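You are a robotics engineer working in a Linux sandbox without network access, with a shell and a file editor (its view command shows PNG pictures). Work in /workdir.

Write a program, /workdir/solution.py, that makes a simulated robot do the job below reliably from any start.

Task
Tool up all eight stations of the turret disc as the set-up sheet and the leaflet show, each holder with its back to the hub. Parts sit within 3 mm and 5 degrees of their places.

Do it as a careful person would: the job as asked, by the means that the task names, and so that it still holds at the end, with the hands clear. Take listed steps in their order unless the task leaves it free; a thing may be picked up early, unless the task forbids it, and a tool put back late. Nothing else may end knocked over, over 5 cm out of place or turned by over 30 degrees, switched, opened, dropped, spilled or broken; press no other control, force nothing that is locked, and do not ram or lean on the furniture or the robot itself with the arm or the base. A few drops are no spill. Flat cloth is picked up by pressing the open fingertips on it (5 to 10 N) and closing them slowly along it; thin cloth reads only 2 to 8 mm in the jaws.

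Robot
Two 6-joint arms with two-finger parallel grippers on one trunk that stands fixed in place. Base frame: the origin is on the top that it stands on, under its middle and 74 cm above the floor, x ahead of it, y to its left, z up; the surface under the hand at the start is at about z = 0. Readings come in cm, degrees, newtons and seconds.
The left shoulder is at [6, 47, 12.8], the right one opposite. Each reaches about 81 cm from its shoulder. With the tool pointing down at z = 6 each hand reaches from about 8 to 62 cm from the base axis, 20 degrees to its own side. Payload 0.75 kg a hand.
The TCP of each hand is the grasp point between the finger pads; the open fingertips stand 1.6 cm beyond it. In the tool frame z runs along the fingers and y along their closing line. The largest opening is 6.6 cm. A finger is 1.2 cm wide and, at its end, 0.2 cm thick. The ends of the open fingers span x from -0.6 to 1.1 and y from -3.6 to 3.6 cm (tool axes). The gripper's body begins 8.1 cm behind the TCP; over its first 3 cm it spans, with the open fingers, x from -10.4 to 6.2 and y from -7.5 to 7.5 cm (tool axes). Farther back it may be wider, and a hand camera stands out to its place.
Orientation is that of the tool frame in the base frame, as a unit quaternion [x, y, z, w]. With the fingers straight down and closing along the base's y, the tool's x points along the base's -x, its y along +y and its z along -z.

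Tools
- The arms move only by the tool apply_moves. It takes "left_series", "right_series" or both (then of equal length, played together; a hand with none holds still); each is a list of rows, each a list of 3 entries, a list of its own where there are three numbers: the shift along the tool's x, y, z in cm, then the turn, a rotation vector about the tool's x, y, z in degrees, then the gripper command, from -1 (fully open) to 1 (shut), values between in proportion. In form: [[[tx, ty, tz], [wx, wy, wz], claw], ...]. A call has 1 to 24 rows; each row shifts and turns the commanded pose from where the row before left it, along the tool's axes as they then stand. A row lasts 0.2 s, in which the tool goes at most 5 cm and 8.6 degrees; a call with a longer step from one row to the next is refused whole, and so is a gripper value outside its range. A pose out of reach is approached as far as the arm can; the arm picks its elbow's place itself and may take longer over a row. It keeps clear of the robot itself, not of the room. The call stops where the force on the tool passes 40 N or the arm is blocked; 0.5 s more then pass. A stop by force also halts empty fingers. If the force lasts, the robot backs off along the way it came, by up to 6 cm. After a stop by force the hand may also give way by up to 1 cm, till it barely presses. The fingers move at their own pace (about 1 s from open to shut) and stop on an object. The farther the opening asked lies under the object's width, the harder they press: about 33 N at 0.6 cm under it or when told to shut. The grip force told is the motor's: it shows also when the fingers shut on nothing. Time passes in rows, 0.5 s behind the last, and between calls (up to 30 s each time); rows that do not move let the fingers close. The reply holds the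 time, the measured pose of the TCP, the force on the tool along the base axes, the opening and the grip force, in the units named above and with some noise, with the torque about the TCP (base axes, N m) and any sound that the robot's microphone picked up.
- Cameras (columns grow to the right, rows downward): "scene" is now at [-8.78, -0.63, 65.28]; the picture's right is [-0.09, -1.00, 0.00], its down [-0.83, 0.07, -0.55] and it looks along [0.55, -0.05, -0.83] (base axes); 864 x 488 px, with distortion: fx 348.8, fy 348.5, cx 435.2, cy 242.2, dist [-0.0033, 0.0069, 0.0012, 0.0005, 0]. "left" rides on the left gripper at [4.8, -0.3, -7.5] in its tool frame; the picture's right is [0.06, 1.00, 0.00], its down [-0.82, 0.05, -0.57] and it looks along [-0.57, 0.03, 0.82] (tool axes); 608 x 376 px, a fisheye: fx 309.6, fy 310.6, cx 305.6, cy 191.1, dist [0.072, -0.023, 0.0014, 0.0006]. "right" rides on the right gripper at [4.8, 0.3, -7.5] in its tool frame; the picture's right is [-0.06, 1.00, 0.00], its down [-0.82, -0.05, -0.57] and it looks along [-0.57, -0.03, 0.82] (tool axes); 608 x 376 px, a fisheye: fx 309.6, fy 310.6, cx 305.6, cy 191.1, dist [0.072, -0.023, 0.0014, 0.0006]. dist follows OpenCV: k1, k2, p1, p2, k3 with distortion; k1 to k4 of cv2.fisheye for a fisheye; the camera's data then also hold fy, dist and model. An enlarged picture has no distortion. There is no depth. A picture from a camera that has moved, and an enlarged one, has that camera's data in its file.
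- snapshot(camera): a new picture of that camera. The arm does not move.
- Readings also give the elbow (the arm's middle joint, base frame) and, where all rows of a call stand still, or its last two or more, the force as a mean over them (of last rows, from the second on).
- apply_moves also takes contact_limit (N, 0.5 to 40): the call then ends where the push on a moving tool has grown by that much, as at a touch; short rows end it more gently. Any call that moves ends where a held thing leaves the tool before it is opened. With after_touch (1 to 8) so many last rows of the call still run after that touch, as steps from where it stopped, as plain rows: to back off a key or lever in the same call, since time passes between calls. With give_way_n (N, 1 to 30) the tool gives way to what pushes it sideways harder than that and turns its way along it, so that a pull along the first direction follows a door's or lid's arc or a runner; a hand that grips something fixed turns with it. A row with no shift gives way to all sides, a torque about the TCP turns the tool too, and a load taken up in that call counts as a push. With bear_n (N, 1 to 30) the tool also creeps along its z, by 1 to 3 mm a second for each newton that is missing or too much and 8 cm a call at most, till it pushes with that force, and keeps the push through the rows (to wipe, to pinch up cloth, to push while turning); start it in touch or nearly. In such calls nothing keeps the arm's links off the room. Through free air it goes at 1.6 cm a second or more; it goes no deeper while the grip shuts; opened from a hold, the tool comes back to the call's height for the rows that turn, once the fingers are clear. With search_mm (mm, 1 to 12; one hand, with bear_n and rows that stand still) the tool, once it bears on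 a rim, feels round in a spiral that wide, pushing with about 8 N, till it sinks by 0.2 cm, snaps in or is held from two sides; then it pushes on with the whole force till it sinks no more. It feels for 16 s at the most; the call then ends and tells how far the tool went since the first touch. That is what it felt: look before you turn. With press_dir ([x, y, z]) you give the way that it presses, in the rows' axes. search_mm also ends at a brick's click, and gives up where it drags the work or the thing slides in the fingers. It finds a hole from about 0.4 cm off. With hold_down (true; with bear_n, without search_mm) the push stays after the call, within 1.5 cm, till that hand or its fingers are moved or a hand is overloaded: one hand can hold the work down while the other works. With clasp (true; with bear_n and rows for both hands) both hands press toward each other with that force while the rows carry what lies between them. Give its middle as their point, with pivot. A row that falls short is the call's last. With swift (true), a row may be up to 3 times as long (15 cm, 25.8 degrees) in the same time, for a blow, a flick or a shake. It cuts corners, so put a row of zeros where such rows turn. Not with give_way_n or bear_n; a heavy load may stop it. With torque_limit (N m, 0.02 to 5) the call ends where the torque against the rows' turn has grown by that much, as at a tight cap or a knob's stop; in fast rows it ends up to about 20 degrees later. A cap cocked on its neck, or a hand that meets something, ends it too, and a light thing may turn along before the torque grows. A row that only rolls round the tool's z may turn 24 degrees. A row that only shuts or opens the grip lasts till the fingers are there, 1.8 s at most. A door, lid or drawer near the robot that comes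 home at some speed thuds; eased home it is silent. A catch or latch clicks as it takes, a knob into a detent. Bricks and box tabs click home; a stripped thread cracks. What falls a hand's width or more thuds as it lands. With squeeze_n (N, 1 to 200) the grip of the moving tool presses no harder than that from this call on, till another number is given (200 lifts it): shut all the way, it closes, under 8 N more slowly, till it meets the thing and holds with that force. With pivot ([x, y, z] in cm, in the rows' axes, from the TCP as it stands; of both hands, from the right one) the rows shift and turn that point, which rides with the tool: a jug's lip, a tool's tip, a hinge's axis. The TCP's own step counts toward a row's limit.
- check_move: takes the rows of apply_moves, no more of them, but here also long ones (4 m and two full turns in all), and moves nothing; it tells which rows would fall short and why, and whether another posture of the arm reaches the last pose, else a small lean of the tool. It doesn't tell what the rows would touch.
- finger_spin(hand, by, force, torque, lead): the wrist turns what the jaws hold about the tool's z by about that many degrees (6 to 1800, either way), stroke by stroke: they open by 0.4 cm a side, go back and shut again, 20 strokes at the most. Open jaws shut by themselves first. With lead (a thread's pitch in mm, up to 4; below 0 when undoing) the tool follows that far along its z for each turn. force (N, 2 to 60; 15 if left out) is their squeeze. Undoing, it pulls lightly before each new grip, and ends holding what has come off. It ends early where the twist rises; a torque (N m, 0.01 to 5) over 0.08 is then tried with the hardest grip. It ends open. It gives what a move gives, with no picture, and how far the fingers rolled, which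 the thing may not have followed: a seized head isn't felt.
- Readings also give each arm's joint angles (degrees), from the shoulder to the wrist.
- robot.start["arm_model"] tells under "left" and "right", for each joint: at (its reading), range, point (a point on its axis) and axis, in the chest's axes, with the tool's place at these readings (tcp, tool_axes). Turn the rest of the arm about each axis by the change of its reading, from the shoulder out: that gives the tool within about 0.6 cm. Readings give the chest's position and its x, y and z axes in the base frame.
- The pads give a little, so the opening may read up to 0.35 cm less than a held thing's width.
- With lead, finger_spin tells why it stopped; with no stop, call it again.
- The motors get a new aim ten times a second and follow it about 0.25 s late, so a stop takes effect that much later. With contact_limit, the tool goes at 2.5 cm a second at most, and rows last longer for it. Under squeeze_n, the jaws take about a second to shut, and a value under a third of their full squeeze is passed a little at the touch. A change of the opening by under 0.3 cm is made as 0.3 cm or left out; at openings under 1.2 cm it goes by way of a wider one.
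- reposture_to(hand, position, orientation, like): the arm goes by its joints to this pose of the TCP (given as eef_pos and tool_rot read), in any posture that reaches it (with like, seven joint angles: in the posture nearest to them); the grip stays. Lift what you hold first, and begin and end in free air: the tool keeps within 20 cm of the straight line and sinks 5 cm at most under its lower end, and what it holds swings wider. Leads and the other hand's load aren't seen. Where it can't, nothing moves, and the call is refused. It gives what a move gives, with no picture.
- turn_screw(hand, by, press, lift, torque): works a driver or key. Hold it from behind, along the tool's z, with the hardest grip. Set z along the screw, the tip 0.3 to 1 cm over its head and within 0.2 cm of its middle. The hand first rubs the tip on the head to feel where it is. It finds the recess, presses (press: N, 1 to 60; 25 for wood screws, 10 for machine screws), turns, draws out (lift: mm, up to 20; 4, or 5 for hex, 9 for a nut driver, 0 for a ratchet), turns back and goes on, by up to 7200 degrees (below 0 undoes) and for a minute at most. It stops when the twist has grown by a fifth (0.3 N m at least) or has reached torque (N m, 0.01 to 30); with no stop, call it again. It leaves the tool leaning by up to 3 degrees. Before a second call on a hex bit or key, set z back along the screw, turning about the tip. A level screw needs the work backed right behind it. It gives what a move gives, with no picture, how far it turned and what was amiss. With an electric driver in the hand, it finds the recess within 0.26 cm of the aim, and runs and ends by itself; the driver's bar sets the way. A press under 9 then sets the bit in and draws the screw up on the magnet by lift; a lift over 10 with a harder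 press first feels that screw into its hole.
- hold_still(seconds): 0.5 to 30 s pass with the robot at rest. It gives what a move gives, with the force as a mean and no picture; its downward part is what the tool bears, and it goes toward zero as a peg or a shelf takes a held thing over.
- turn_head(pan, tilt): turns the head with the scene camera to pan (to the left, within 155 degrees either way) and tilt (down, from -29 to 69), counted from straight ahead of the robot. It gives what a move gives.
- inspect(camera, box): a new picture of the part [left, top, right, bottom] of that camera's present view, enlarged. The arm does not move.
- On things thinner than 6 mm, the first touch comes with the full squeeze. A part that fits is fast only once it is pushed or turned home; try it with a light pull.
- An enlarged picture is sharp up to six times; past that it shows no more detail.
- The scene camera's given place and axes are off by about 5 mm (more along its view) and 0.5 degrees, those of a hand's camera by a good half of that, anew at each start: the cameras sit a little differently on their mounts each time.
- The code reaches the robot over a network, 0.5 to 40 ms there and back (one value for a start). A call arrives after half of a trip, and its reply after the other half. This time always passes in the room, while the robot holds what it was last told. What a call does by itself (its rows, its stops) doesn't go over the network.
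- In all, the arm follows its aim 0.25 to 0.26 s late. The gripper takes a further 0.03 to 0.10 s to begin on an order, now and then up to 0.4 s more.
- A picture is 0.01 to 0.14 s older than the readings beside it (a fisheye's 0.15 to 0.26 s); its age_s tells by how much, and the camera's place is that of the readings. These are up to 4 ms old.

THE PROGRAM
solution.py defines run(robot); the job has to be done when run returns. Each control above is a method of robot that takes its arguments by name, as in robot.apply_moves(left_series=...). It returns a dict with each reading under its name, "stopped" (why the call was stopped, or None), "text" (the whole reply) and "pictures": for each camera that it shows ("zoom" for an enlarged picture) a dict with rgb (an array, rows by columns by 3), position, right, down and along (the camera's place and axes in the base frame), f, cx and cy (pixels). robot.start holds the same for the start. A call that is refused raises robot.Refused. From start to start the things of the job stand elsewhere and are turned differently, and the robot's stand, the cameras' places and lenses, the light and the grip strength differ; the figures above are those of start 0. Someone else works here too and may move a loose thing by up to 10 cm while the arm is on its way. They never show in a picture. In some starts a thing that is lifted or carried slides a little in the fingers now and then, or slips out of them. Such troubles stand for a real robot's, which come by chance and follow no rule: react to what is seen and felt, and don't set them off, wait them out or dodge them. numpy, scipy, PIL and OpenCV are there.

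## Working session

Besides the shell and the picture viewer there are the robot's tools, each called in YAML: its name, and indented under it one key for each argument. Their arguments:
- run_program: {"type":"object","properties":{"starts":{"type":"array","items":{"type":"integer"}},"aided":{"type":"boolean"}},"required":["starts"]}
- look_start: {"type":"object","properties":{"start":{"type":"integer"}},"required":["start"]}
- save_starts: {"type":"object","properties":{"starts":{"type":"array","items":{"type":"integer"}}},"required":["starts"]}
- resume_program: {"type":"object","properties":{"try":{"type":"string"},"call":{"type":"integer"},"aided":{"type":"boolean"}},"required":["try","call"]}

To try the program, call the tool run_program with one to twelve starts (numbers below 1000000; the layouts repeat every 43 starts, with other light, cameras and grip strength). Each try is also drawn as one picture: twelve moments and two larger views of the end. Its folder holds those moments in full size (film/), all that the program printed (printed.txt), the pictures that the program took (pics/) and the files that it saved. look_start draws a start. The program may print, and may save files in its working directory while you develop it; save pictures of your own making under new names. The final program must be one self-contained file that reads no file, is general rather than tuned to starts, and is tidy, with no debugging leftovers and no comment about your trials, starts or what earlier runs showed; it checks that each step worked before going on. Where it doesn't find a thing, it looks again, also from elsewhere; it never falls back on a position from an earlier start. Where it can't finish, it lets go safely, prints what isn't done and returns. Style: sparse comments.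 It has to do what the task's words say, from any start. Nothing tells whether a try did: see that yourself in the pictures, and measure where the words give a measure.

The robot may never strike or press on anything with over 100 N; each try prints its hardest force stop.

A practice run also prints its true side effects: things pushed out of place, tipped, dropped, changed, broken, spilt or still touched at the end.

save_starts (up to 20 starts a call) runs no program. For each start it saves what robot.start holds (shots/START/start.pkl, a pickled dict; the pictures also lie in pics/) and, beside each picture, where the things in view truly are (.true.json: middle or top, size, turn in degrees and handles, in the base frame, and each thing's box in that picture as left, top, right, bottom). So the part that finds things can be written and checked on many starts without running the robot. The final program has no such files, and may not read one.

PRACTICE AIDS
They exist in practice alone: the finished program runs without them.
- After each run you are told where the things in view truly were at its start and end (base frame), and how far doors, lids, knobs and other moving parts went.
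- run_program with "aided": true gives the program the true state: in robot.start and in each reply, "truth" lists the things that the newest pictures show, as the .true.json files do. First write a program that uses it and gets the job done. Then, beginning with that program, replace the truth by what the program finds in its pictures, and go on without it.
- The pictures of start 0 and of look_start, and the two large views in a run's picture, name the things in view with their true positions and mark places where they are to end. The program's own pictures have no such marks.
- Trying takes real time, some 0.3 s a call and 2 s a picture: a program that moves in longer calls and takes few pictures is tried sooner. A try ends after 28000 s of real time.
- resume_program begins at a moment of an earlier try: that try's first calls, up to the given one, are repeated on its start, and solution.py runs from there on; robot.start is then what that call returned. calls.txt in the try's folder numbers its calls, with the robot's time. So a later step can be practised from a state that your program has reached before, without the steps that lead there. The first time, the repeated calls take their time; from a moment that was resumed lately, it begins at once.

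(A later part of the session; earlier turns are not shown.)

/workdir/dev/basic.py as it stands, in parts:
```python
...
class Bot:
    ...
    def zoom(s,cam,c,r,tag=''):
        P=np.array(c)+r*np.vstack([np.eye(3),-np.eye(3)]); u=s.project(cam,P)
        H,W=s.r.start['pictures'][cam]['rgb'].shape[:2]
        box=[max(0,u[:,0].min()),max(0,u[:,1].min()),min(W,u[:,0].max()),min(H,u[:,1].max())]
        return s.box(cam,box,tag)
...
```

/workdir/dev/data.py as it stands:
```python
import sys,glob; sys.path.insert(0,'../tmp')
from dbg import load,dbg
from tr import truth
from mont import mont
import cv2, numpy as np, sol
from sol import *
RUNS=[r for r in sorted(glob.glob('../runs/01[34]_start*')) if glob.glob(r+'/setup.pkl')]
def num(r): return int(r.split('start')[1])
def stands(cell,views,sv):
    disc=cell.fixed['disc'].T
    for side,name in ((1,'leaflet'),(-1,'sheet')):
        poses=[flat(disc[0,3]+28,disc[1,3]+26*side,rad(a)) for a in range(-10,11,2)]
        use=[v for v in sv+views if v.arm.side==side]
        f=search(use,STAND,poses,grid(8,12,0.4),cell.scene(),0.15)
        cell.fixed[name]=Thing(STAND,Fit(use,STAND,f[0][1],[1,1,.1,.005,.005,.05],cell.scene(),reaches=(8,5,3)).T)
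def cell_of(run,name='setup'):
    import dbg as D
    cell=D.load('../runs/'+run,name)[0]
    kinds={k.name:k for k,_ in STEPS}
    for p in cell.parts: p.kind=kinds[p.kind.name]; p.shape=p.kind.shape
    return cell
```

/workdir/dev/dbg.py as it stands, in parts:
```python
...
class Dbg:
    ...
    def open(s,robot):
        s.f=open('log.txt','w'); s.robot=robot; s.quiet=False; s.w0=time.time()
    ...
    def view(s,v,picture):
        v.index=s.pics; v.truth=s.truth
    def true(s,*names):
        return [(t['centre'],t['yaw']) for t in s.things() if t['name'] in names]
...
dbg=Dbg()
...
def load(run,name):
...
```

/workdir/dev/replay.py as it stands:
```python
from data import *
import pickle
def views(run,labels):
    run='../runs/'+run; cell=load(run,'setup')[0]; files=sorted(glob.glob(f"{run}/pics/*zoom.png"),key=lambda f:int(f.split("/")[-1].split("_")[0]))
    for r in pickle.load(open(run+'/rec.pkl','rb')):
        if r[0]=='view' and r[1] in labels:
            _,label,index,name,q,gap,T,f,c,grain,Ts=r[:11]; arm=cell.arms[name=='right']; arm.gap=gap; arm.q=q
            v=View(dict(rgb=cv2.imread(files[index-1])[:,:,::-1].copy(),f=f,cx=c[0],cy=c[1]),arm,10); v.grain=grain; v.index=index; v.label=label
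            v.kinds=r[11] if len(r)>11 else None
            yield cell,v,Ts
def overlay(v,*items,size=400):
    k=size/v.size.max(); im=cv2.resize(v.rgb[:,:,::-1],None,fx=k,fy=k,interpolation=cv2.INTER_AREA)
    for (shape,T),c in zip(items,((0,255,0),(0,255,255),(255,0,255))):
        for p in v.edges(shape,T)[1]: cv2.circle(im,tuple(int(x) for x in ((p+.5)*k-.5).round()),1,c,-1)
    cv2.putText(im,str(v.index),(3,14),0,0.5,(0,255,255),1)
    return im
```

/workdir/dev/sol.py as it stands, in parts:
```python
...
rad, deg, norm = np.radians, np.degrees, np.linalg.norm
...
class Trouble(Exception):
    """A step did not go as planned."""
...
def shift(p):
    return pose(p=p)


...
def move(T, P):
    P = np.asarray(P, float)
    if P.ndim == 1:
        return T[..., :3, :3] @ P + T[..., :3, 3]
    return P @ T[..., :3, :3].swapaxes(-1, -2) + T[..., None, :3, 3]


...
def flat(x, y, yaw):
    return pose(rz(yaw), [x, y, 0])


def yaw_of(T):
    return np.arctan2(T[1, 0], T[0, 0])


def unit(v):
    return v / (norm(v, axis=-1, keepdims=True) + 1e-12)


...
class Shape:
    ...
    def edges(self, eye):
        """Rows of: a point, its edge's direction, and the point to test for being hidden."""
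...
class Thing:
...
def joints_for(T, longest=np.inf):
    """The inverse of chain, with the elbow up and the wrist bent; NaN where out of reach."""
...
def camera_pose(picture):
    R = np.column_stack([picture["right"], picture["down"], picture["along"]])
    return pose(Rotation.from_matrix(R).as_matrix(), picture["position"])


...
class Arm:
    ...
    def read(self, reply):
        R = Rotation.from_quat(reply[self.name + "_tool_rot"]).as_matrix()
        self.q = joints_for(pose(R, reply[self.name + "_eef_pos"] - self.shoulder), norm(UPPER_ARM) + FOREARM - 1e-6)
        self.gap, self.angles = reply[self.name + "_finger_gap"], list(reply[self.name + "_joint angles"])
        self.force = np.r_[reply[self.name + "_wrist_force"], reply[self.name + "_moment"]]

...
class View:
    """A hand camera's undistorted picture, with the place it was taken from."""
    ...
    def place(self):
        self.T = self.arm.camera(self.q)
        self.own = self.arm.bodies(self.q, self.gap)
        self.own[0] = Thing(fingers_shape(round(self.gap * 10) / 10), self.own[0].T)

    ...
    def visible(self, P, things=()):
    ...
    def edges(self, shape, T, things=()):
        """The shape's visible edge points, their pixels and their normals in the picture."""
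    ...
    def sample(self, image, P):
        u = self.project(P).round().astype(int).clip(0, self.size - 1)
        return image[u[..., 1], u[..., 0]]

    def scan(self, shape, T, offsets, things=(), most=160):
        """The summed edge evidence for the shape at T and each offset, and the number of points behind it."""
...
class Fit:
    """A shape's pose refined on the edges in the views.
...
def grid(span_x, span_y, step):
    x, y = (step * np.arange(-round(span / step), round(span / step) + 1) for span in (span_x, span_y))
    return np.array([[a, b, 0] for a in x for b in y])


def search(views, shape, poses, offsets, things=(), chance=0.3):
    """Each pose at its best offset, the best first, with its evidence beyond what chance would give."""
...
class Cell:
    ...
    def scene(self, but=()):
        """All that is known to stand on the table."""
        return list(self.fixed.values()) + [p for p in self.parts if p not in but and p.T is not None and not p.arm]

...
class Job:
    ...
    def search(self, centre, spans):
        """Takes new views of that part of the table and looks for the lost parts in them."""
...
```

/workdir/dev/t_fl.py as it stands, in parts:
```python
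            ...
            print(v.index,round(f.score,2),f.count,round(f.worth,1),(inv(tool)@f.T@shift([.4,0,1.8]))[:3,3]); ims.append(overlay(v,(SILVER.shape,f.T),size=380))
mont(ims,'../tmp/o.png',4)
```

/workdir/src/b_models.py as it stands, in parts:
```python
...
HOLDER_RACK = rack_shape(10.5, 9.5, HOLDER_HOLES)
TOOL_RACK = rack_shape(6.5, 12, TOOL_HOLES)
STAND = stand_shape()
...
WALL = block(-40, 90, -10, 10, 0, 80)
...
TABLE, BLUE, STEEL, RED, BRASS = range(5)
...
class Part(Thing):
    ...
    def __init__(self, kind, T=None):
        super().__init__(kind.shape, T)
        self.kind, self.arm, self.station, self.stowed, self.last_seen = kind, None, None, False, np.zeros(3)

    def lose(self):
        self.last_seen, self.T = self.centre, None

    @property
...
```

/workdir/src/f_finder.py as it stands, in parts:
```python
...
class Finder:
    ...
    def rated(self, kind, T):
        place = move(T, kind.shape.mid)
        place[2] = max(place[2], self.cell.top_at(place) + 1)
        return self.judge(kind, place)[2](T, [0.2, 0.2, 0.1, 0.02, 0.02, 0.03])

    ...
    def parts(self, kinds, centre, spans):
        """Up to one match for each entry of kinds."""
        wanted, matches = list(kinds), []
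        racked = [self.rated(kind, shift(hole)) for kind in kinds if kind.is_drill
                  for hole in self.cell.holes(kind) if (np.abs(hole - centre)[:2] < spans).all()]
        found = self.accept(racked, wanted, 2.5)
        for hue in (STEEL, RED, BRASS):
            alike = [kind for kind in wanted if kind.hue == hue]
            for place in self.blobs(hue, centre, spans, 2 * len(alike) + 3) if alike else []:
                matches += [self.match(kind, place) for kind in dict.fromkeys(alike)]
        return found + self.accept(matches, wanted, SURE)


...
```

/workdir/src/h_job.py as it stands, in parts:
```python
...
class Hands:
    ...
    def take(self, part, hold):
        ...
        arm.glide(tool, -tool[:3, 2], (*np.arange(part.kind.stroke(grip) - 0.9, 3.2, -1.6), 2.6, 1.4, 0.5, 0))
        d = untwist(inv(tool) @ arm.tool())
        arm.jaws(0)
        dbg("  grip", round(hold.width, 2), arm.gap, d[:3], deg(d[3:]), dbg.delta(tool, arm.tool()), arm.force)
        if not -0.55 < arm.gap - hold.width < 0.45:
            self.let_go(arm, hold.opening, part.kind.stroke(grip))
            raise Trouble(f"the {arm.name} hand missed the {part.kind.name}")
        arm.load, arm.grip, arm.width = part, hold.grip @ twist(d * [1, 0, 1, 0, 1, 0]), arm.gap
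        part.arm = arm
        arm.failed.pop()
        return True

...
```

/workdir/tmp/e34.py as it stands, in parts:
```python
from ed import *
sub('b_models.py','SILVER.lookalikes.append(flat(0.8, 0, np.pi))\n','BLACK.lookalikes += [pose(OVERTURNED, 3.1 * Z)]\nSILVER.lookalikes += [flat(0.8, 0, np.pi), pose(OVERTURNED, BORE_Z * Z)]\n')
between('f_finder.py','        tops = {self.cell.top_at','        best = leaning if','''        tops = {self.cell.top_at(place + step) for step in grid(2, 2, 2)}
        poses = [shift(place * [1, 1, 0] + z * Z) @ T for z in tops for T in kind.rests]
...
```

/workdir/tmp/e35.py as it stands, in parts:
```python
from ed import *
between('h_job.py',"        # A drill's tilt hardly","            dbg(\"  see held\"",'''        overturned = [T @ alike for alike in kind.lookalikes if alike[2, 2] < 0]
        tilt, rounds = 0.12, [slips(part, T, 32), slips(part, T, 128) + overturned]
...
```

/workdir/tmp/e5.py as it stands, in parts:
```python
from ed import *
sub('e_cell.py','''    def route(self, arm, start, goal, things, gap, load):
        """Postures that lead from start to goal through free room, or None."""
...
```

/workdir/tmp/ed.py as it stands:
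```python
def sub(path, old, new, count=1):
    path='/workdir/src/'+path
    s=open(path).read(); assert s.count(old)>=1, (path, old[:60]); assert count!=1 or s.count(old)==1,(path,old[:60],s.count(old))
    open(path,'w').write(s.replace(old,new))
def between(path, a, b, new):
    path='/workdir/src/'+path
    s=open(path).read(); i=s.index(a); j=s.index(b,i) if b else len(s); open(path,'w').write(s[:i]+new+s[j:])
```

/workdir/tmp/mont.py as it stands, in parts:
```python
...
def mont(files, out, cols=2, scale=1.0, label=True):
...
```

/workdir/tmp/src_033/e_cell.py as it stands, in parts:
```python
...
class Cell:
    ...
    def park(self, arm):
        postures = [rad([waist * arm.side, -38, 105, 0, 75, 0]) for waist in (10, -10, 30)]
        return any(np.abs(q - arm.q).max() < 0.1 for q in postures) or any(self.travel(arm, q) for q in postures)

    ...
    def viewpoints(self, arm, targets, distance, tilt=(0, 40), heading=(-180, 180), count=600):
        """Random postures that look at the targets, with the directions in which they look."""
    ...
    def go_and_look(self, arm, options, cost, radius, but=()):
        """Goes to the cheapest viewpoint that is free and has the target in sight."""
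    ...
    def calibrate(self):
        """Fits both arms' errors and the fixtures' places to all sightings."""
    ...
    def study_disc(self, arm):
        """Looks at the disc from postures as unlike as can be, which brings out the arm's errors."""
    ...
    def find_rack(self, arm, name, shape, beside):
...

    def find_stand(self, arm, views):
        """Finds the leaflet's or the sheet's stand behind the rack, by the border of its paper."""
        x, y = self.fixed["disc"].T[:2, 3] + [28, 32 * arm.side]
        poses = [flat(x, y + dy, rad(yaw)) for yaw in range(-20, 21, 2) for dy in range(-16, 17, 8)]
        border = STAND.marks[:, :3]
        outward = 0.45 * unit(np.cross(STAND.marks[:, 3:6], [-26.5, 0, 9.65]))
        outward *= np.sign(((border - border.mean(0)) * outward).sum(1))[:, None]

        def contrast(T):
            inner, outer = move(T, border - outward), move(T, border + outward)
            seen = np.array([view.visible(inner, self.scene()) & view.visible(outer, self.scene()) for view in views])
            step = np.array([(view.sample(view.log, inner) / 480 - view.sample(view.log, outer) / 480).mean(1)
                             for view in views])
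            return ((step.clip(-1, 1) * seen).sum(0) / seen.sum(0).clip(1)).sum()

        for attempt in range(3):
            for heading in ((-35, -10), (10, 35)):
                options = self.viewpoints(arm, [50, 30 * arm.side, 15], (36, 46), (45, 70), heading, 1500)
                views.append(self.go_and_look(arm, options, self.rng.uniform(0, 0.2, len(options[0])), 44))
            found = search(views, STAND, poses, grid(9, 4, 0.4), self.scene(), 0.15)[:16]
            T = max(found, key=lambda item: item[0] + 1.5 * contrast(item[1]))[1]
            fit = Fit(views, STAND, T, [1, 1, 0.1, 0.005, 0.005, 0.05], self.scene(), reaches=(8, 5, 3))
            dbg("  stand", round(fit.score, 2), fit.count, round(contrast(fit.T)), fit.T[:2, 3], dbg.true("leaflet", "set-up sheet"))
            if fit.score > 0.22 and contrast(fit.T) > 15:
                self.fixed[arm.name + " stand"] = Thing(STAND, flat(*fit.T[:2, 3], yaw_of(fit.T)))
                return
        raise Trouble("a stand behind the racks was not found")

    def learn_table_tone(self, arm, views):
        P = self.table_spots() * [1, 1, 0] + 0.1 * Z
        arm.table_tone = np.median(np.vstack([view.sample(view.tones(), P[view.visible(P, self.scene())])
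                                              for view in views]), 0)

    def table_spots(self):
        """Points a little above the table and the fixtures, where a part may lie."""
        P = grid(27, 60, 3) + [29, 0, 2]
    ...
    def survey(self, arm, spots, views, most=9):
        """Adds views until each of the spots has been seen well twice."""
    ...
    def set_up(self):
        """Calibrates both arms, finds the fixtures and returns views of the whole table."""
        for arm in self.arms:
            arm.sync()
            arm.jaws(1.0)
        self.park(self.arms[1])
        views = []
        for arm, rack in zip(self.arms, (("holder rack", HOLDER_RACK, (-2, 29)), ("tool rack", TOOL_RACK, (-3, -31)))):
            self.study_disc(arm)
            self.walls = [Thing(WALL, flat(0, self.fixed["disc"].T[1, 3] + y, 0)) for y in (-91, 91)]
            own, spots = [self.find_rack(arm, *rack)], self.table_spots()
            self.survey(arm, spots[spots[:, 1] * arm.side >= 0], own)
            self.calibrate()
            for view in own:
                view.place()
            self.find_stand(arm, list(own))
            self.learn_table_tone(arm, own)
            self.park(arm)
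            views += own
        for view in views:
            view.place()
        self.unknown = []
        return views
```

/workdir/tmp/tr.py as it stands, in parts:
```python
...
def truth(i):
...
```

```bash
cd /workdir/dev && cat > t_s.py <<'EOF'
from replay import *
import dbg as D
run=sys.argv[1]
cell,vs=D.load('../runs/'+run,'setup')
tr={t['name']:t for t in truth(num(run)%43)}
print(tr.keys())
files=sorted(glob.glob(f"../runs/{run}/pics/*zoom.png"),key=lambda f:int(f.split("/")[-1].split("_")[0]))
T=cell.fixed['right stand'].T; print(T[:3,3],deg(yaw_of(T)))
T0=flat(64,-24.3,rad(7))
ims=[overlay(v,(STAND,T),(STAND,T0)) for v in vs if v.arm.side<0 and len(v.edges(STAND,T)[0])>10]
ims+=[cv2.resize(cv2.imread(files[i]),(400,400)) for i in (32,33)]
mont(ims,'../tmp/o.png',4)
EOF
OPENBLAS_NUM_THREADS=1 python3 t_s.py 034_start67
```

```text
dict_keys(['black turning holder', 'silver boring holder', 'red station stopper', 'brass sleeve', 'gold spot drill', 'long reamer', 'thick black drill', 'set-up sheet', 'masking tape', 'leaflet'])
[ 70.24 -24.59   0.  ] 4.866584908985443
```

View /workdir/tmp/o.png

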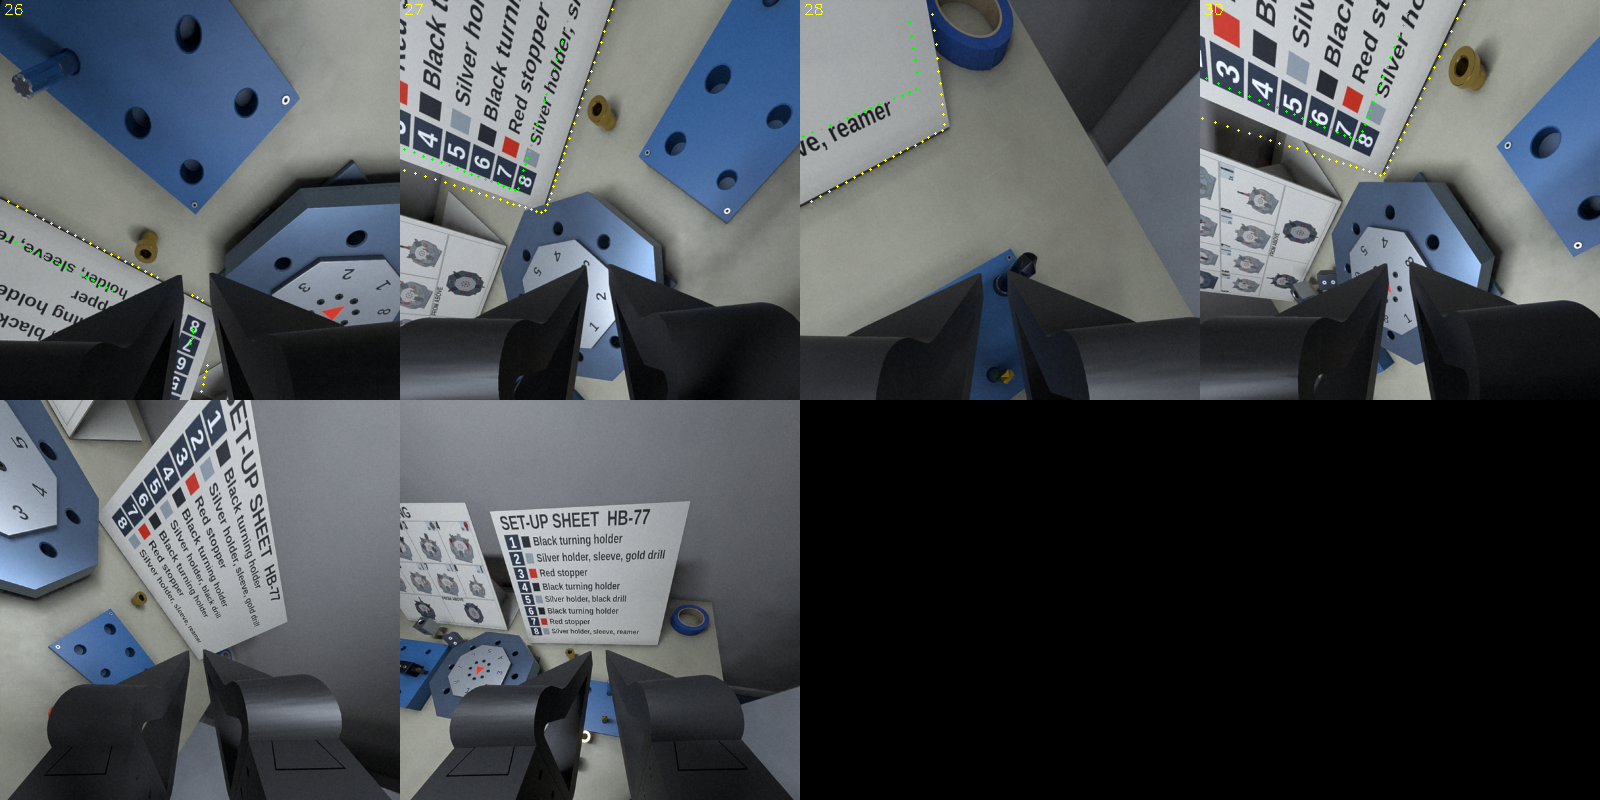

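```bash
cd /workdir/dev && cat > stands.py <<'EOF'
from replay import *
import dbg as D, json, re, os
def stand_cases(runs):
    for run in runs:
        try: cell,vs=D.load(run,'setup')
        except Exception as e: continue
        log=open(run+'/log.txt').read()
        ps=[int(m) for m in re.findall(r'p(\d+)\]\s+stand ',log)]
        files=sorted(glob.glob(f"{run}/pics/*zoom.png"),key=lambda f:int(f.split("/")[-1].split("_")[0]))
        tr={t['name']:t for t in truth(num(run)%43)}
        cell.parts=[]
        found={a.name:cell.fixed.pop(a.name+' stand') for a in cell.arms}
        for arm,p,name in zip(cell.arms,ps,('leaflet','set-up sheet')):
            own=[v for v in vs if v.arm is arm]
            for i in (p-2,p-1):
                j=json.load(open(files[i][:-3]+'json'))
                arm.q=joints_for(shift(-arm.shoulder)@camera_pose(j)@inv(arm.mount)); arm.gap=1.0
                v=View(dict(rgb=cv2.imread(files[i])[:,:,::-1].copy(),f=j['f'],cx=j['cx'],cy=j['cy']),arm,40); v.index=i+1; own.append(v)
            t=tr.get(name)
            yield os.path.basename(run),cell,arm,own,(flat(*t['centre'][:2],rad(t['yaw']+90)) if t else found[arm.name].T),bool(t)
EOF
cat > t_s.py <<'EOF'
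from stands import *
border = STAND.marks[:, :3]
outward = 0.45 * unit(np.cross(STAND.marks[:, 3:6], [-26.5, 0, 9.65]))
outward *= np.sign(((border - border.mean(0)) * outward).sum(1))[:, None]
for run,cell,arm,views,T0,known in stand_cases(['../runs/034_start67','../runs/034_start93']):
    def contrast(T):
        inner, outer = move(T, border - outward), move(T, border + outward)
        seen = np.array([view.visible(inner, cell.scene()) & view.visible(outer, cell.scene()) for view in views])
        step = np.array([(view.sample(view.log, inner) / 480 - view.sample(view.log, outer) / 480).mean(1) for view in views])
        return ((step.clip(-1, 1) * seen).sum(0) / seen.sum(0).clip(1)).sum()
    x, y = cell.fixed["disc"].T[:2, 3] + [28, 32 * arm.side]
    poses = [flat(x, y + dy, rad(yaw)) for yaw in range(-20, 21, 2) for dy in range(-16, 17, 8)]
    found = search(views, STAND, poses, grid(9, 4, 0.4), cell.scene(), 0.15)[:16]
    print(run,arm.name,T0[:2,3],deg(yaw_of(T0)),'true ev',search(views,STAND,[T0],grid(0.8,.8,.4),cell.scene(),.15)[0][0],contrast(T0))
    for e,T in found[:8]: print('  ',round(e),round(contrast(T)),T[:2,3],deg(yaw_of(T)).round())
EOF
OPENBLAS_NUM_THREADS=1 python3 t_s.py; cat ../tmp/tr.py
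```

```text
034_start67 left [65.5 26.8] 1.0 true ev 179.67450980392158 -13.887835648148137
   176 62 [66.26 27.1 ] 0.0
   172 59 [66.26 26.7 ] 2.0
   159 50 [66.66 27.1 ] -2.0
   152 33 [66.26 26.7 ] 4.0
   152 33 [65.86 27.9 ] 0.0
   146 19 [65.86 27.9 ] 2.0
   144 33 [67.06 27.1 ] -4.0
   139 11 [65.86 27.9 ] -2.0
034_start67 right [ 64.  -24.3] 7.0 true ev 200.28039215686277 31.492280092592594
   219 16 [ 69.06 -24.5 ] 8.0
   217 26 [ 69.46 -24.9 ] 10.0
   214 65 [ 70.26 -24.5 ] 4.0
   211 51 [ 69.86 -24.5 ] 6.0
   205 53 [ 70.26 -24.5 ] 2.0
   202 27 [ 69.46 -24.9 ] 12.0
   195 24 [ 69.86 -24.1 ] 0.0
   183 20 [ 69.86 -28.1 ] 10.0
034_start93 left [65.6 23.5] -2.0 true ev 192.4235294117647 -14.14333333333333
   207 52 [66.93 23.13] -4.0
   204 51 [66.93 23.13] -2.0
   196 37 [67.33 23.13] -6.0
   192 36 [66.93 23.13] 0.0
   175 36 [67.73 22.73] -8.0
   174 30 [66.53 23.13] 2.0
   174 31 [66.53 17.93] -4.0
   172 22 [66.53 17.93] -2.0
034_start93 right [ 65.9 -24.8] -3.0000000000000004 true ev 225.63431372549022 2.6444626322751237
   222 62 [ 66.53 -25.67] -4.0
   214 37 [ 66.13 -25.67] -2.0
   195 29 [ 66.53 -26.07] -6.0
   190 19 [ 67.33 -26.47] -8.0
   189 24 [ 70.13 -28.07] -16.0
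   188 -12 [ 68.13 -26.87] -10.0
   184 31 [ 68.93 -27.27] -12.0
   184 43 [ 66.53 -25.67] 0.0
import json,glob
def truth(i):
    out=[]
    for c in ['scene','left','right']:
        try: t=json.load(open(f'/workdir/shots/{i}/pics/000_{c}.true.json'))['things']
        except: continue
        for x in t:
            if not any(x['name']==o['name'] and x['centre']==o['centre'] for o in out): out.append(x)
    return out
```

```bash
cd /workdir/dev && cat > t_s.py <<'EOF'
from stands import *
import time
border = STAND.marks[::2, :3]
outward = unit(np.cross(STAND.marks[::2, 3:6], [-26.5, 0, 9.65]))
outward *= np.sign(((border - border.mean(0)) * outward).sum(1))[:, None]
runs=sorted(glob.glob('../runs/03[0134]_start*'))[int(sys.argv[1])::2]
for run,cell,arm,views,T0,known in stand_cases(runs):
    t0=time.time()
    x, y = cell.fixed["disc"].T[:2, 3] + [28, 32 * arm.side]
    poses = [flat(x, y + dy, rad(yaw)) for yaw in range(-20, 21, 2) for dy in range(-16, 17, 8)]
    offs=grid(9,4,0.5); scene=cell.scene()
    S=np.zeros((3,len(poses),len(offs)))
    for k,T in enumerate(poses):
        tot=np.zeros((2,len(offs),len(border))); n=np.zeros(len(border)); ev=0
        for v in views:
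            seen=v.visible(move(T,border),scene)
            if not seen.any(): continue
            blue=v.log[...,2]
            a,b,c=(v.sample(blue,move(T,(border+w*outward)[seen])+offs[:,None])/4000 for w in (-0.5,0.5,2))
            tot[0][:,seen]+=((a-b)/0.12).clip(-1,1); tot[1][:,seen]+=((a-np.maximum(b,c))/0.12).clip(-1,1); n+=seen
            e,cnt=v.scan(STAND,T,offs,scene); ev=ev+e-0.15*cnt
        S[:2,k]=2*(tot/n.clip(1)).sum(-1); S[2,k]=ev
    P=np.array([T[:3,3] for T in poses])[:,None]+offs; far=norm(P-T0[:3,3],axis=-1)>3
    out=[]
    for s in (S[0],S[1],S[2],S[2]+1.5*S[0],S[2]+3*S[1]):
        out.append(f"{s[~far].max():4.0f}/{s[far].max():4.0f}")
    i=np.unravel_index(S[1].argmax(),far.shape)
    print(run,arm.name[0],int(known),*out,(P[i]-T0[:3,3])[:2].round(1),round(deg(yaw_of(poses[i[0]])-yaw_of(T0))),round(time.time()-t0),flush=True)
EOF
export OPENBLAS_NUM_THREADS=1; (python3 t_s.py 0 > ../tmp/s0.txt 2>&1 &) ; python3 t_s.py 1 > ../tmp/s1.txt 2>&1; sleep 20; cat ../tmp/s0.txt ../tmp/s1.txt
```

```text
030_start11 l 0   77/  73   66/  65  160/ 132  274/ 195  357/ 250 [-0.2 -0.6] 0 3
030_start11 r 1   76/  58   59/  40  202/ 163  290/ 232  345/ 244 [ 1.  -0.2] -1 3
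030_start19 l 0   66/  51   58/  42  209/ 196  305/ 257  371/ 247 [ 0.9 -0.3] -2 4
030_start19 r 1   74/  58   57/  34  202/ 152  313/ 207  330/ 207 [1.3 0. ] 0 4
030_start23 l 1   77/  58   74/  41  197/ 165  306/ 232  411/ 267 [0.6 0.2] -1 4
030_start23 r 1   82/  65   71/  38  219/ 195  338/ 274  420/ 255 [ 0.6 -0.6] 0 4
031_start45 l 0   63/  45   61/  36  193/ 176  285/ 210  375/ 239 [0.1 0.3] 0 4
031_start45 r 1   70/  49   64/  44  233/ 167  315/ 221  381/ 257 [0.6 0.8] 0 4
031_start53 l 1   70/  51   65/  45  219/ 163  322/ 216  410/ 260 [0.7 1.3] 2 4
031_start53 r 1   84/  68   71/  53  218/ 178  327/ 245  416/ 292 [1.4 1. ] -1 4
033_start47 l 1   64/  57   54/  42  205/ 159  299/ 234  351/ 276 [0.8 0.1] 2 4
033_start47 r 1   74/  51   71/  36  219/ 178  323/ 223  421/ 223 [ 1.  -0.6] 0 4
033_start51 l 1   87/  67   76/  60  165/ 126  289/ 193  388/ 266 [1.6 0.6] 2 4
033_start51 r 1   74/  52   72/  48  209/ 156  313/ 229  417/ 271 [1.7 0.4] 0 4
033_start56 l 1   60/  44   57/  37  182/ 185  272/ 234  353/ 262 [0.3 0.1] 0 4
033_start56 r 1   85/  54   84/  41  171/ 127  298/ 186  423/ 211 [ 0.5 -0.2] -1 4
034_start57 l 1   69/  50   68/  39  169/ 118  272/ 165  373/ 207 [ 0.7 -0.3] 1 4
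034_start57 r 1   65/  55   39/  43  193/ 167  277/ 237  291/ 280 [ 1.1 -5.2] 0 4
034_start60 l 1   58/  48   48/  38  197/ 170  275/ 220  333/ 221 [ 1.  -0.1] 1 4
034_start60 r 1   86/  69   53/  52  223/ 188  341/ 261  371/ 283 [ 0.8 -0.3] 0 5
034_start65 l 1   86/  55   84/  40  177/ 137  306/ 217  429/ 256 [0.6 0.4] 0 4
034_start65 r 1   85/  58   83/  45  173/ 133  296/ 217  412/ 230 [1.  0.1] 0 4
034_start68 l 0   86/  53   73/  37  212/ 193  341/ 260  431/ 297 [ 0.2 -0.9] 0 3
034_start68 r 1   68/  54   46/  36  176/ 148  267/ 210  305/ 252 [0.6 0.7] 2 4
030_start17 l 1   67/  63   59/  56  212/ 179  313/ 237  388/ 289 [ 0.6 -0.1] 1 4
030_start17 r 1   74/  70   62/  51  187/ 173  280/ 225  326/ 234 [0.9 0.2] 0 4
030_start21 l 1   68/  52   54/  40  151/ 127  253/ 181  313/ 214 [0.9 0.6] 0 4
030_start21 r 1   76/  57   68/  41  197/ 157  309/ 212  399/ 240 [ 0.9 -0.1] 0 4
030_start40 l 1   66/  55   62/  46  189/ 141  282/ 206  368/ 262 [ 0.5 -0.1] 0 4
030_start40 r 1   68/  55   58/  40  196/ 168  290/ 233  356/ 281 [0.6 0.2] -1 4
031_start49 l 1   67/  60   53/  55  168/ 134  265/ 209  326/ 284 [ 5.9 -0.2] -2 4
031_start49 r 1   75/  47   72/  41  201/ 163  313/ 213  411/ 246 [ 0.6 -1. ] -1 3
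031_start59 l 1   70/  51   59/  37  202/ 173  308/ 236  379/ 248 [-0.5 -0.3] 0 4
031_start59 r 1   78/  45   71/  39  197/ 142  310/ 189  406/ 232 [0.2 0.5] -1 4
031_start69 l 1   62/  50   52/  38  207/ 171  289/ 222  348/ 231 [ 0.3 -0.6] -1 4
031_start69 r 1   64/  53   61/  33  139/ 100  234/ 160  319/ 184 [0.1 0. ] -1 3
033_start50 l 1   79/  60   62/  43  198/ 163  311/ 239  379/ 245 [ 1.2 -0.9] 0 4
033_start50 r 1   82/  76   69/  57  221/ 166  341/ 247  425/ 300 [ 0.9 -0.6] -1 4
033_start55 l 1   67/  46   58/  36  211/ 177  311/ 235  386/ 206 [0.3 0.3] 0 4
033_start55 r 1   59/  65   54/  41  155/ 140  233/ 222  309/ 241 [0.5 0.6] 0 4
033_start63 l 1   60/  50   55/  42  195/ 186  276/ 245  349/ 241 [-0.   0.1] -1 4
033_start63 r 1   76/  60   71/  36  164/ 119  273/ 183  360/ 210 [-0.   0.1] 0 3
034_start58 l 1   74/  53   63/  42  223/ 167  334/ 220  412/ 245 [ 1.2 -0.7] 0 4
034_start58 r 1   79/  68   77/  47  190/ 147  306/ 224  419/ 234 [ 0.9 -0.6] 1 4
034_start61 l 1   62/  50   54/  35  200/ 189  291/ 255  362/ 261 [ 0.3 -0. ] 0 4
034_start61 r 1   72/  58   67/  42  177/ 161  279/ 230  372/ 248 [0.6 0.3] 0 4
034_start67 l 1   67/  50   64/  44  176/ 130  269/ 185  345/ 241 [ 1.1 -0.4] 1 4
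034_start67 r 1   77/  88   64/  69  207/ 221  311/ 329  393/ 369 [7.1 2.7] -1 4
034_start93 l 1   61/  52   54/  39  208/ 172  291/ 226  355/ 241 [ 1.7 -1. ] -2 4
034_start93 r 1   64/  60   56/  40  224/ 190  311/ 247  367/ 253 [ 0.9 -0.7] 1 4
```

```bash
cd /workdir/dev && python3 - <<'EOF'
s=open('t_s.py').read()
s=s.replace("""a,b,c=(v.sample(blue,move(T,(border+w*outward)[seen])+offs[:,None])/4000 for w in (-0.5,0.5,2))""","""a,b=(v.sample(blue,move(T,(border+w*outward)[seen])+offs[:,None])/4000 for w in (-0.5,0.5))
            c,d=(1.0*v.sample(v.hues==TABLE,move(T,(border+w*outward)[seen])+offs[:,None]) for w in (-1.5,1.5))""")
s=s.replace("((a-np.maximum(b,c))/0.12).clip(-1,1)","d-c")
s=s.replace("S[2]+3*S[1])","S[2]+1.5*S[0]+3*S[1],S[2]+3*S[1])")
open('t_s.py','w').write(s)
EOF
export OPENBLAS_NUM_THREADS=1; (python3 t_s.py 0 > ../tmp/s0.txt 2>&1 &) ; python3 t_s.py 1 > ../tmp/s1.txt 2>&1; sleep 10; cat ../tmp/s0.txt ../tmp/s1.txt | awk '{print}' | cut -c1-110
```

```text
030_start11 l 0   77/  73   67/  53  160/ 132  274/ 195  448/ 256  339/ 233 [ 1.3 -1.1] 0 4
030_start11 r 1   76/  58   61/  44  202/ 163  290/ 232  458/ 321  374/ 264 [ 1.  -0.2] -1 4
030_start19 l 0   66/  51   68/  35  209/ 196  305/ 257  496/ 342  402/ 297 [0.4 0.7] 0 5
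030_start19 r 1   74/  58   65/  39  202/ 152  313/ 207  500/ 317  398/ 252 [0.3 0. ] 0 4
030_start23 l 1   77/  58   67/  40  197/ 165  306/ 232  496/ 329  386/ 273 [ 0.6 -0.3] -1 4
030_start23 r 1   82/  65   67/  44  219/ 195  338/ 274  532/ 342  412/ 288 [ 1.1 -0.6] 0 5
031_start45 l 0   63/  45   64/  40  193/ 176  285/ 210  469/ 288  376/ 236 [0.1 0.3] 2 4
031_start45 r 1   70/  49   61/  36  233/ 167  315/ 221  477/ 304  395/ 258 [ 0.6 -0.7] 0 5
031_start53 l 1   70/  51   63/  41  219/ 163  322/ 216  497/ 302  400/ 260 [0.7 0.8] 0 5
031_start53 r 1   84/  68   64/  48  218/ 178  327/ 245  511/ 342  405/ 269 [1.9 0. ] -1 4
033_start47 l 1   64/  57   71/  40  205/ 159  299/ 234  493/ 338  403/ 267 [ 0.8 -0.4] 2 5
033_start47 r 1   74/  51   63/  43  219/ 178  323/ 223  502/ 339  398/ 295 [ 0.5 -1.1] 2 5
033_start51 l 1   87/  67   68/  46  165/ 126  289/ 193  493/ 302  370/ 243 [1.1 0.6] 2 4
033_start51 r 1   74/  52   60/  51  209/ 156  313/ 229  487/ 326  378/ 252 [ 1.7 -0.1] 0 4
033_start56 l 1   60/  44   53/  45  182/ 185  272/ 234  428/ 347  338/ 284 [ 0.3 -0.9] -4 4
033_start56 r 1   85/  54   72/  42  171/ 127  298/ 186  507/ 280  380/ 236 [ 1.  -0.2] -1 4
034_start57 l 1   69/  50   69/  37  169/ 118  272/ 165  478/ 264  375/ 197 [ 0.7 -0.3] 1 3
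034_start57 r 1   65/  55   70/  37  193/ 167  277/ 237  472/ 338  391/ 256 [ 0.6 -0.7] 0 4
034_start60 l 1   58/  48   65/  36  197/ 170  275/ 220  466/ 290  383/ 242 [1.  0.4] 1 4
034_start60 r 1   86/  69   64/  40  223/ 188  341/ 261  532/ 368  411/ 296 [ 0.8 -0.3] 0 5
034_start65 l 1   86/  55   69/  40  177/ 137  306/ 217  504/ 279  374/ 206 [ 0.6 -0.6] 2 4
034_start65 r 1   85/  58   66/  44  173/ 133  296/ 217  472/ 314  349/ 234 [ 2.  -0.4] 2 4
034_start68 l 0   86/  53   69/  41  212/ 193  341/ 260  538/ 375  408/ 305 [ 0.7 -0.9] -2 4
034_start68 r 1   68/  54   67/  42  176/ 148  267/ 210  447/ 303  362/ 255 [0.1 0.7] -2 4
030_start17 l 1   67/  63   65/  40  212/ 179  313/ 237  492/ 323  394/ 247 [ 1.6 -0.6] 1 5
030_start17 r 1   74/  70   61/  40  187/ 173  280/ 225  449/ 314  362/ 277 [ 0.9 -1.3] 0 5
030_start21 l 1   68/  52   59/  36  151/ 127  253/ 181  426/ 264  324/ 213 [1.4 1.1] -2 4
030_start21 r 1   76/  57   67/  53  197/ 157  309/ 212  493/ 305  383/ 249 [1.9 0.4] 0 4
030_start40 l 1   66/  55   74/  42  189/ 141  282/ 206  486/ 327  404/ 246 [ 1.  -0.1] 2 4
030_start40 r 1   68/  55   64/  42  196/ 168  290/ 233  473/ 338  379/ 279 [0.6 0.7] -1 5
031_start49 l 1   67/  60   66/  39  168/ 134  265/ 209  455/ 308  357/ 247 [ 0.9 -1.2] 0 5
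031_start49 r 1   75/  47   65/  40  201/ 163  313/ 213  500/ 301  388/ 271 [ 0.6 -0.5] -1 4
031_start59 l 1   70/  51   60/  34  202/ 173  308/ 236  456/ 309  367/ 261 [0.  0.2] -2 5
031_start59 r 1   78/  45   63/  38  197/ 142  310/ 189  496/ 281  384/ 235 [ 0.7 -0.5] 1 5
031_start69 l 1   62/  50   60/  35  207/ 171  289/ 222  461/ 316  368/ 261 [ 0.3 -0.6] 1 4
031_start69 r 1   64/  53   54/  37  139/ 100  234/ 160  384/ 250  289/ 202 [0.1 0. ] 3 4
033_start50 l 1   79/  60   64/  49  198/ 163  311/ 239  491/ 318  385/ 262 [ 1.7 -0.4] -2 4
033_start50 r 1   82/  76   65/  38  221/ 166  341/ 247  535/ 343  415/ 266 [ 0.9 -0.6] -1 5
033_start55 l 1   67/  46   65/  38  211/ 177  311/ 235  489/ 307  395/ 257 [-0.2  0.8] 2 4
033_start55 r 1   59/  65   69/  39  155/ 140  233/ 222  437/ 287  352/ 240 [0.5 0.6] 0 4
033_start63 l 1   60/  50   60/  34  195/ 186  276/ 245  450/ 320  366/ 255 [-0.5  0.1] 1 4
033_start63 r 1   76/  60   69/  41  164/ 119  273/ 183  453/ 282  343/ 229 [-0.  -0.9] 0 4
034_start58 l 1   74/  53   70/  43  223/ 167  334/ 220  543/ 334  432/ 286 [ 1.2 -0.7] 0 4
034_start58 r 1   79/  68   73/  42  190/ 147  306/ 224  525/ 309  408/ 248 [ 0.9 -0.6] -1 4
034_start61 l 1   62/  50   77/  40  200/ 189  291/ 255  507/ 341  417/ 286 [ 0.8 -0. ] 0 5
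034_start61 r 1   72/  58   67/  39  177/ 161  279/ 230  470/ 341  368/ 266 [ 0.6 -0.7] 2 4
034_start67 l 1   67/  50   63/  35  176/ 130  269/ 185  457/ 279  363/ 213 [1.6 0.1] -1 4
034_start67 r 1   77/  88   66/  44  207/ 221  311/ 329  480/ 347  381/ 274 [ 1.6 -0.3] -1 5
034_start93 l 1   61/  52   54/  43  208/ 172  291/ 226  448/ 323  366/ 277 [ 1.7 -0.5] -2 5
034_start93 r 1   64/  60   62/  40  224/ 190  311/ 247  484/ 340  398/ 297 [ 0.4 -1.2] 1 4
```

```bash
cd /workdir && for r in runs/03[34]_start*; do echo -n "$(basename $r):$(grep -c 'match silver' $r/log.txt) "; done; echo; cd tmp && cat > e36.py <<'EOF'
from ed import *
between('e_cell.py','    def find_stand(','    def learn_table_tone','''    def find_stand(self, arm, views):
        """Finds the leaflet's or the sheet's stand behind the rack, by the border of its paper."""
        x, y = self.fixed["disc"].T[:2, 3] + [28, 32 * arm.side]
        poses = [flat(x, y + dy, rad(yaw)) for yaw in range(-20, 21, 2) for dy in range(-16, 17, 8)]
        offsets, things, border = grid(9, 4, 0.5), self.scene(), STAND.marks[::2, :3]
        outward = 1.5 * unit(np.cross(STAND.marks[::2, 3:6], [-26.5, 0, 9.65]))
        outward *= np.sign(((border - border.mean(0)) * outward).sum(1))[:, None]

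        def rate(T):
            """The merit, the contrast and the pose of the best offset. Print has edges too, but no table beside it."""
            edges, steps, times = 0, np.zeros((len(offsets), len(border))), np.zeros(len(border))
            for view in views:
                evidence, count = view.scan(STAND, T, offsets, things)
                seen = view.visible(move(T, border), things)
                for way in (1, -1):
                    beside = move(T, border + way * outward)[seen] + offsets[:, None]
                    steps[:, seen] += way * (view.sample(view.hues, beside) == TABLE)
                edges, times = edges + evidence - 0.15 * count, times + seen
            contrast = (steps / times.clip(1)).sum(1)
            merit = edges + 8 * contrast
            return merit.max(), contrast[merit.argmax()], shift(offsets[merit.argmax()]) @ T

        for attempt in range(3):
            for heading in ((-35, -10), (10, 35)):
                options = self.viewpoints(arm, [50, 30 * arm.side, 15], (36, 46), (45, 70), heading, 1500)
                views.append(self.go_and_look(arm, options, self.rng.uniform(0, 0.2, len(options[0])), 44))
            _, contrast, T = max(map(rate, poses), key=lambda rated: rated[0])
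            fit = Fit(views, STAND, T, [1, 1, 0.1, 0.005, 0.005, 0.05], things, reaches=(8, 5, 3))
            dbg("  stand", round(fit.score, 2), fit.count, round(contrast), fit.T[:2, 3], dbg.true("leaflet", "set-up sheet"))
            if fit.score > 0.22 and contrast > 20 - 6 * attempt:
                self.fixed[arm.name + " stand"] = Thing(STAND, flat(*fit.T[:2, 3], yaw_of(fit.T)))
                return
        raise Trouble("a stand behind the racks was not found")

''')
between('e_cell.py','        views = []\n        for arm, rack in zip',None,'''        views = {}
        for arm, rack in zip(self.arms, (("holder rack", HOLDER_RACK, (-2, 29)), ("tool rack", TOOL_RACK, (-3, -31)))):
            self.study_disc(arm)
            self.walls = [Thing(WALL, flat(0, self.fixed["disc"].T[1, 3] + y, 0)) for y in (-91, 91)]
            views[arm], spots = [self.find_rack(arm, *rack)], self.table_spots()
            self.survey(arm, spots[spots[:, 1] * arm.side >= 0], views[arm])
            self.park(arm)
        self.calibrate()
        for arm, own in views.items():
            for view in own:
                view.place()
            self.learn_table_tone(arm, own)
            self.find_stand(arm, list(own))
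            self.park(arm)
        self.unknown = []
        return sum(views.values(), [])
''')
sub('f_finder.py','2 * len(alike) + 3','2 * len(alike) + 8')
sub('b_models.py','''        self.kind, self.arm, self.station, self.stowed, self.last_seen = kind, None, None, False, np.zeros(3)

    def lose(self):
        self.last_seen, self.T = self.centre, None
''','''        self.kind, self.arm, self.station, self.stowed = kind, None, None, False
        self.last_seen, self.losses = np.zeros(3), 0

    def lose(self):
        """Forgets its place. Lost again and again without having been in a hand, it may never have been there."""
        self.losses += 1
        self.last_seen, self.T = self.centre * (self.losses % 2), None
''')
sub('h_job.py','''        part.arm = arm
        arm.failed.pop()
''','''        part.arm, part.losses = arm, 0
        arm.failed.pop()
''')
EOF
python3 e36.py; cd ..; python3 build.py lib; tmp/lg 034_start57 | sed -n '/red stopper/,/SLEEVE\|brass sleeve/p' | head -60
```

```text
033_start47:15 033_start50:15 033_start51:25 033_start55:15 033_start56:15 033_start63:15 034_start57:15 034_start58:15 034_start60:15 034_start61:15 034_start65:15 034_start67:55 034_start68:15 034_start93:15 
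[648 c493 p90] PLAN red stopper 7 at [13.6 -11.3 2.4], ln 1, yaw 0 cost 2.4 right w3.0 lean15 c0.9
[666 c499 p91] see loose 0.66 118 18.9 d[0.09 -0.08 -0.17][-0.3 0.3 -0.] true red s [13.5, -11.3, 2.4] y-107.0 t0
[674 c506 p91] grip 3.0 2.86 [0.02 0. -0.04] [0.03 0.12 -0.21] d[-0.02 -0.04 -0.08][-0.2 -0.1 0.1] [0.8 1.7 7.8 -0.28 0.04 0.11]
[681 c513 p92] see held 0.71 85 d[0. -0. -0.08][0. 0. -0.] 0.4 true red s [13.6, -11.3, 6.9] y-108.0 t0
[681 c513 p92] PLAN red stopper 7 at [13.7 -11.3 6.7], ln 0, yaw 30 cost 1.0 right
[685 c516 p93] see held 0.7 85 d[0.01 -0. -0.01][-0. 0. 0.] 0.2 true red s [31.7, 3.8, 10.9] y-153.0 t0
[707 c537 p94] push (0, 0) -0.03
[707 c538 p95] see held 0.62 65 d[-0.01 0.01 -0.02][-0.1 -0.2 0.] 0.1 true red s [32.0, 4.4, 6.4] y-154.0 t0
[707 c539 p96] in hole 0.07 0.3
[712 c545 p97] seat 0.66 97 d[0. -0. -0.03][0. 0. 0.] true red s [32.0, 4.4, 6.4] y-154.0 t0
[712 c545 p97] PLAN red stopper 3 at [9.9 -21.9 1.5], ln 86, yaw -21 cost 7.1 right w3.0 lean30 c4.3
[722 c549 p98] see loose 0.68 123 20.2 d[-0.01 -0.13 -0.2][0.9 2.3 -0.6] true red s [9.9, -21.9, 1.5] y69.0 t90
[730 c556 p98] grip 3.0 3.17 [-0.03 0.03 0.15] [-0.04 -0.3 0.33] d[-0.13 0.01 -0.13][0.1 0.3 0.1] [1.3 1.4 2.6 -0.12 0.07 0.13]
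[732 c558 p99] see held 0.33 88 d[0.02 -0.05 0.03][0.5 1.4 0.4] 84.5 true red s [12.0, -22.2, 5.6] y71.0 t90
[732 c558 p99] see held 0.33 88 d[0.02 -0.05 0.03][0.5 1.4 0.4] 84.5 true red s [12.0, -22.2, 5.6] y71.0 t90
[738 c561 p100] see held 0.33 87 d[0.01 -0.03 0.05][0.4 1. 0.3] 58.8 true red s [40.7, -49.1, 6.0] y51.0 t61
[738 c561 p100] see held 0.33 87 d[0.01 -0.03 0.05][0.4 1. 0.3] 58.8 true red s [40.7, -49.1, 6.0] y51.0 t61
[752 c573 p100] TROUBLE the red stopper had to be laid down 
[767 c594 p106] PLAN red stopper 3 at [40.9 -49. 1.8], ln 89, yaw -144 cost 3.6 right w3.0 lean44 c1.0
[779 c599 p107] see loose 0.62 133 19.2 d[0.11 -0.06 -0.06][0.4 0.1 -0.3] true red s [41.1, -49.2, 1.5] y26.0 t90
[787 c606 p107] grip 3.0 2.83 [-0.02 -0.03 -0.01] [0.02 0.13 -0.29] d[-0.07 0.02 -0.08][0.1 0. 0.3] [-1.5 -1.3 4.2 0.01 0.09 0.11]
[789 c608 p108] see held 0.67 97 d[-0.03 0. -0.11][-0.2 0.7 0.3] 89.5 true red s [41.0, -49.2, 6.1] y26.0 t90
[789 c608 p108] PLAN red stopper 3 at [40.9 -49.1 6.4], ln 89, yaw -155 cost 2.4 right
[797 c612 p109] see held 0.62 97 d[0. 0. -0.01][-0. 0.1 0.] 0.0 true red s [31.5, -14.8, 10.6] y-139.0 t0
[813 c628 p110] push (0, 0) -0.01
[813 c629 p111] see held 0.61 65 d[-0.05 -0.01 -0.04][0. -2.1 0.] 2.3 true red s [32.0, -14.4, 6.4] y-139.0 t1
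[813 c630 p112] in hole 0.12 2.3
[819 c636 p113] seat 0.64 103 d[0.01 0.01 0.02][0.1 -0. -0.] true red s [32.0, -14.4, 6.4] y-139.0 t0
[819 c636 p113] PLAN brass sleeve 2 at [40.3 -20.7 1.8], ln 0, yaw -0 cost 2.1 right w2.7 lean0 c0.6
```

```bash
cd /workdir/dev && cat t_o2.py | head -20; OPENBLAS_NUM_THREADS=1 python3 t_o2.py 3 500 034_start57:STOPPER:loose:98 034_start57:STOPPER:held:99,100
```

```text
from replay import *
import sys,sol
ims=[]
for a in sys.argv[3:]:
    run,kind,label,idx=a.split(':'); sh=getattr(sol,kind); sh=getattr(sh,'shape',sh)
    ims+=[overlay(v,(sh,Ts[0]),size=int(sys.argv[2])) for c,v,Ts in views(run,(label,)) if str(v.index) in idx.split(',')]
sys.path.insert(0,'../tmp'); from mont import mont
mont(ims,'../tmp/o.png',int(sys.argv[1]))
```

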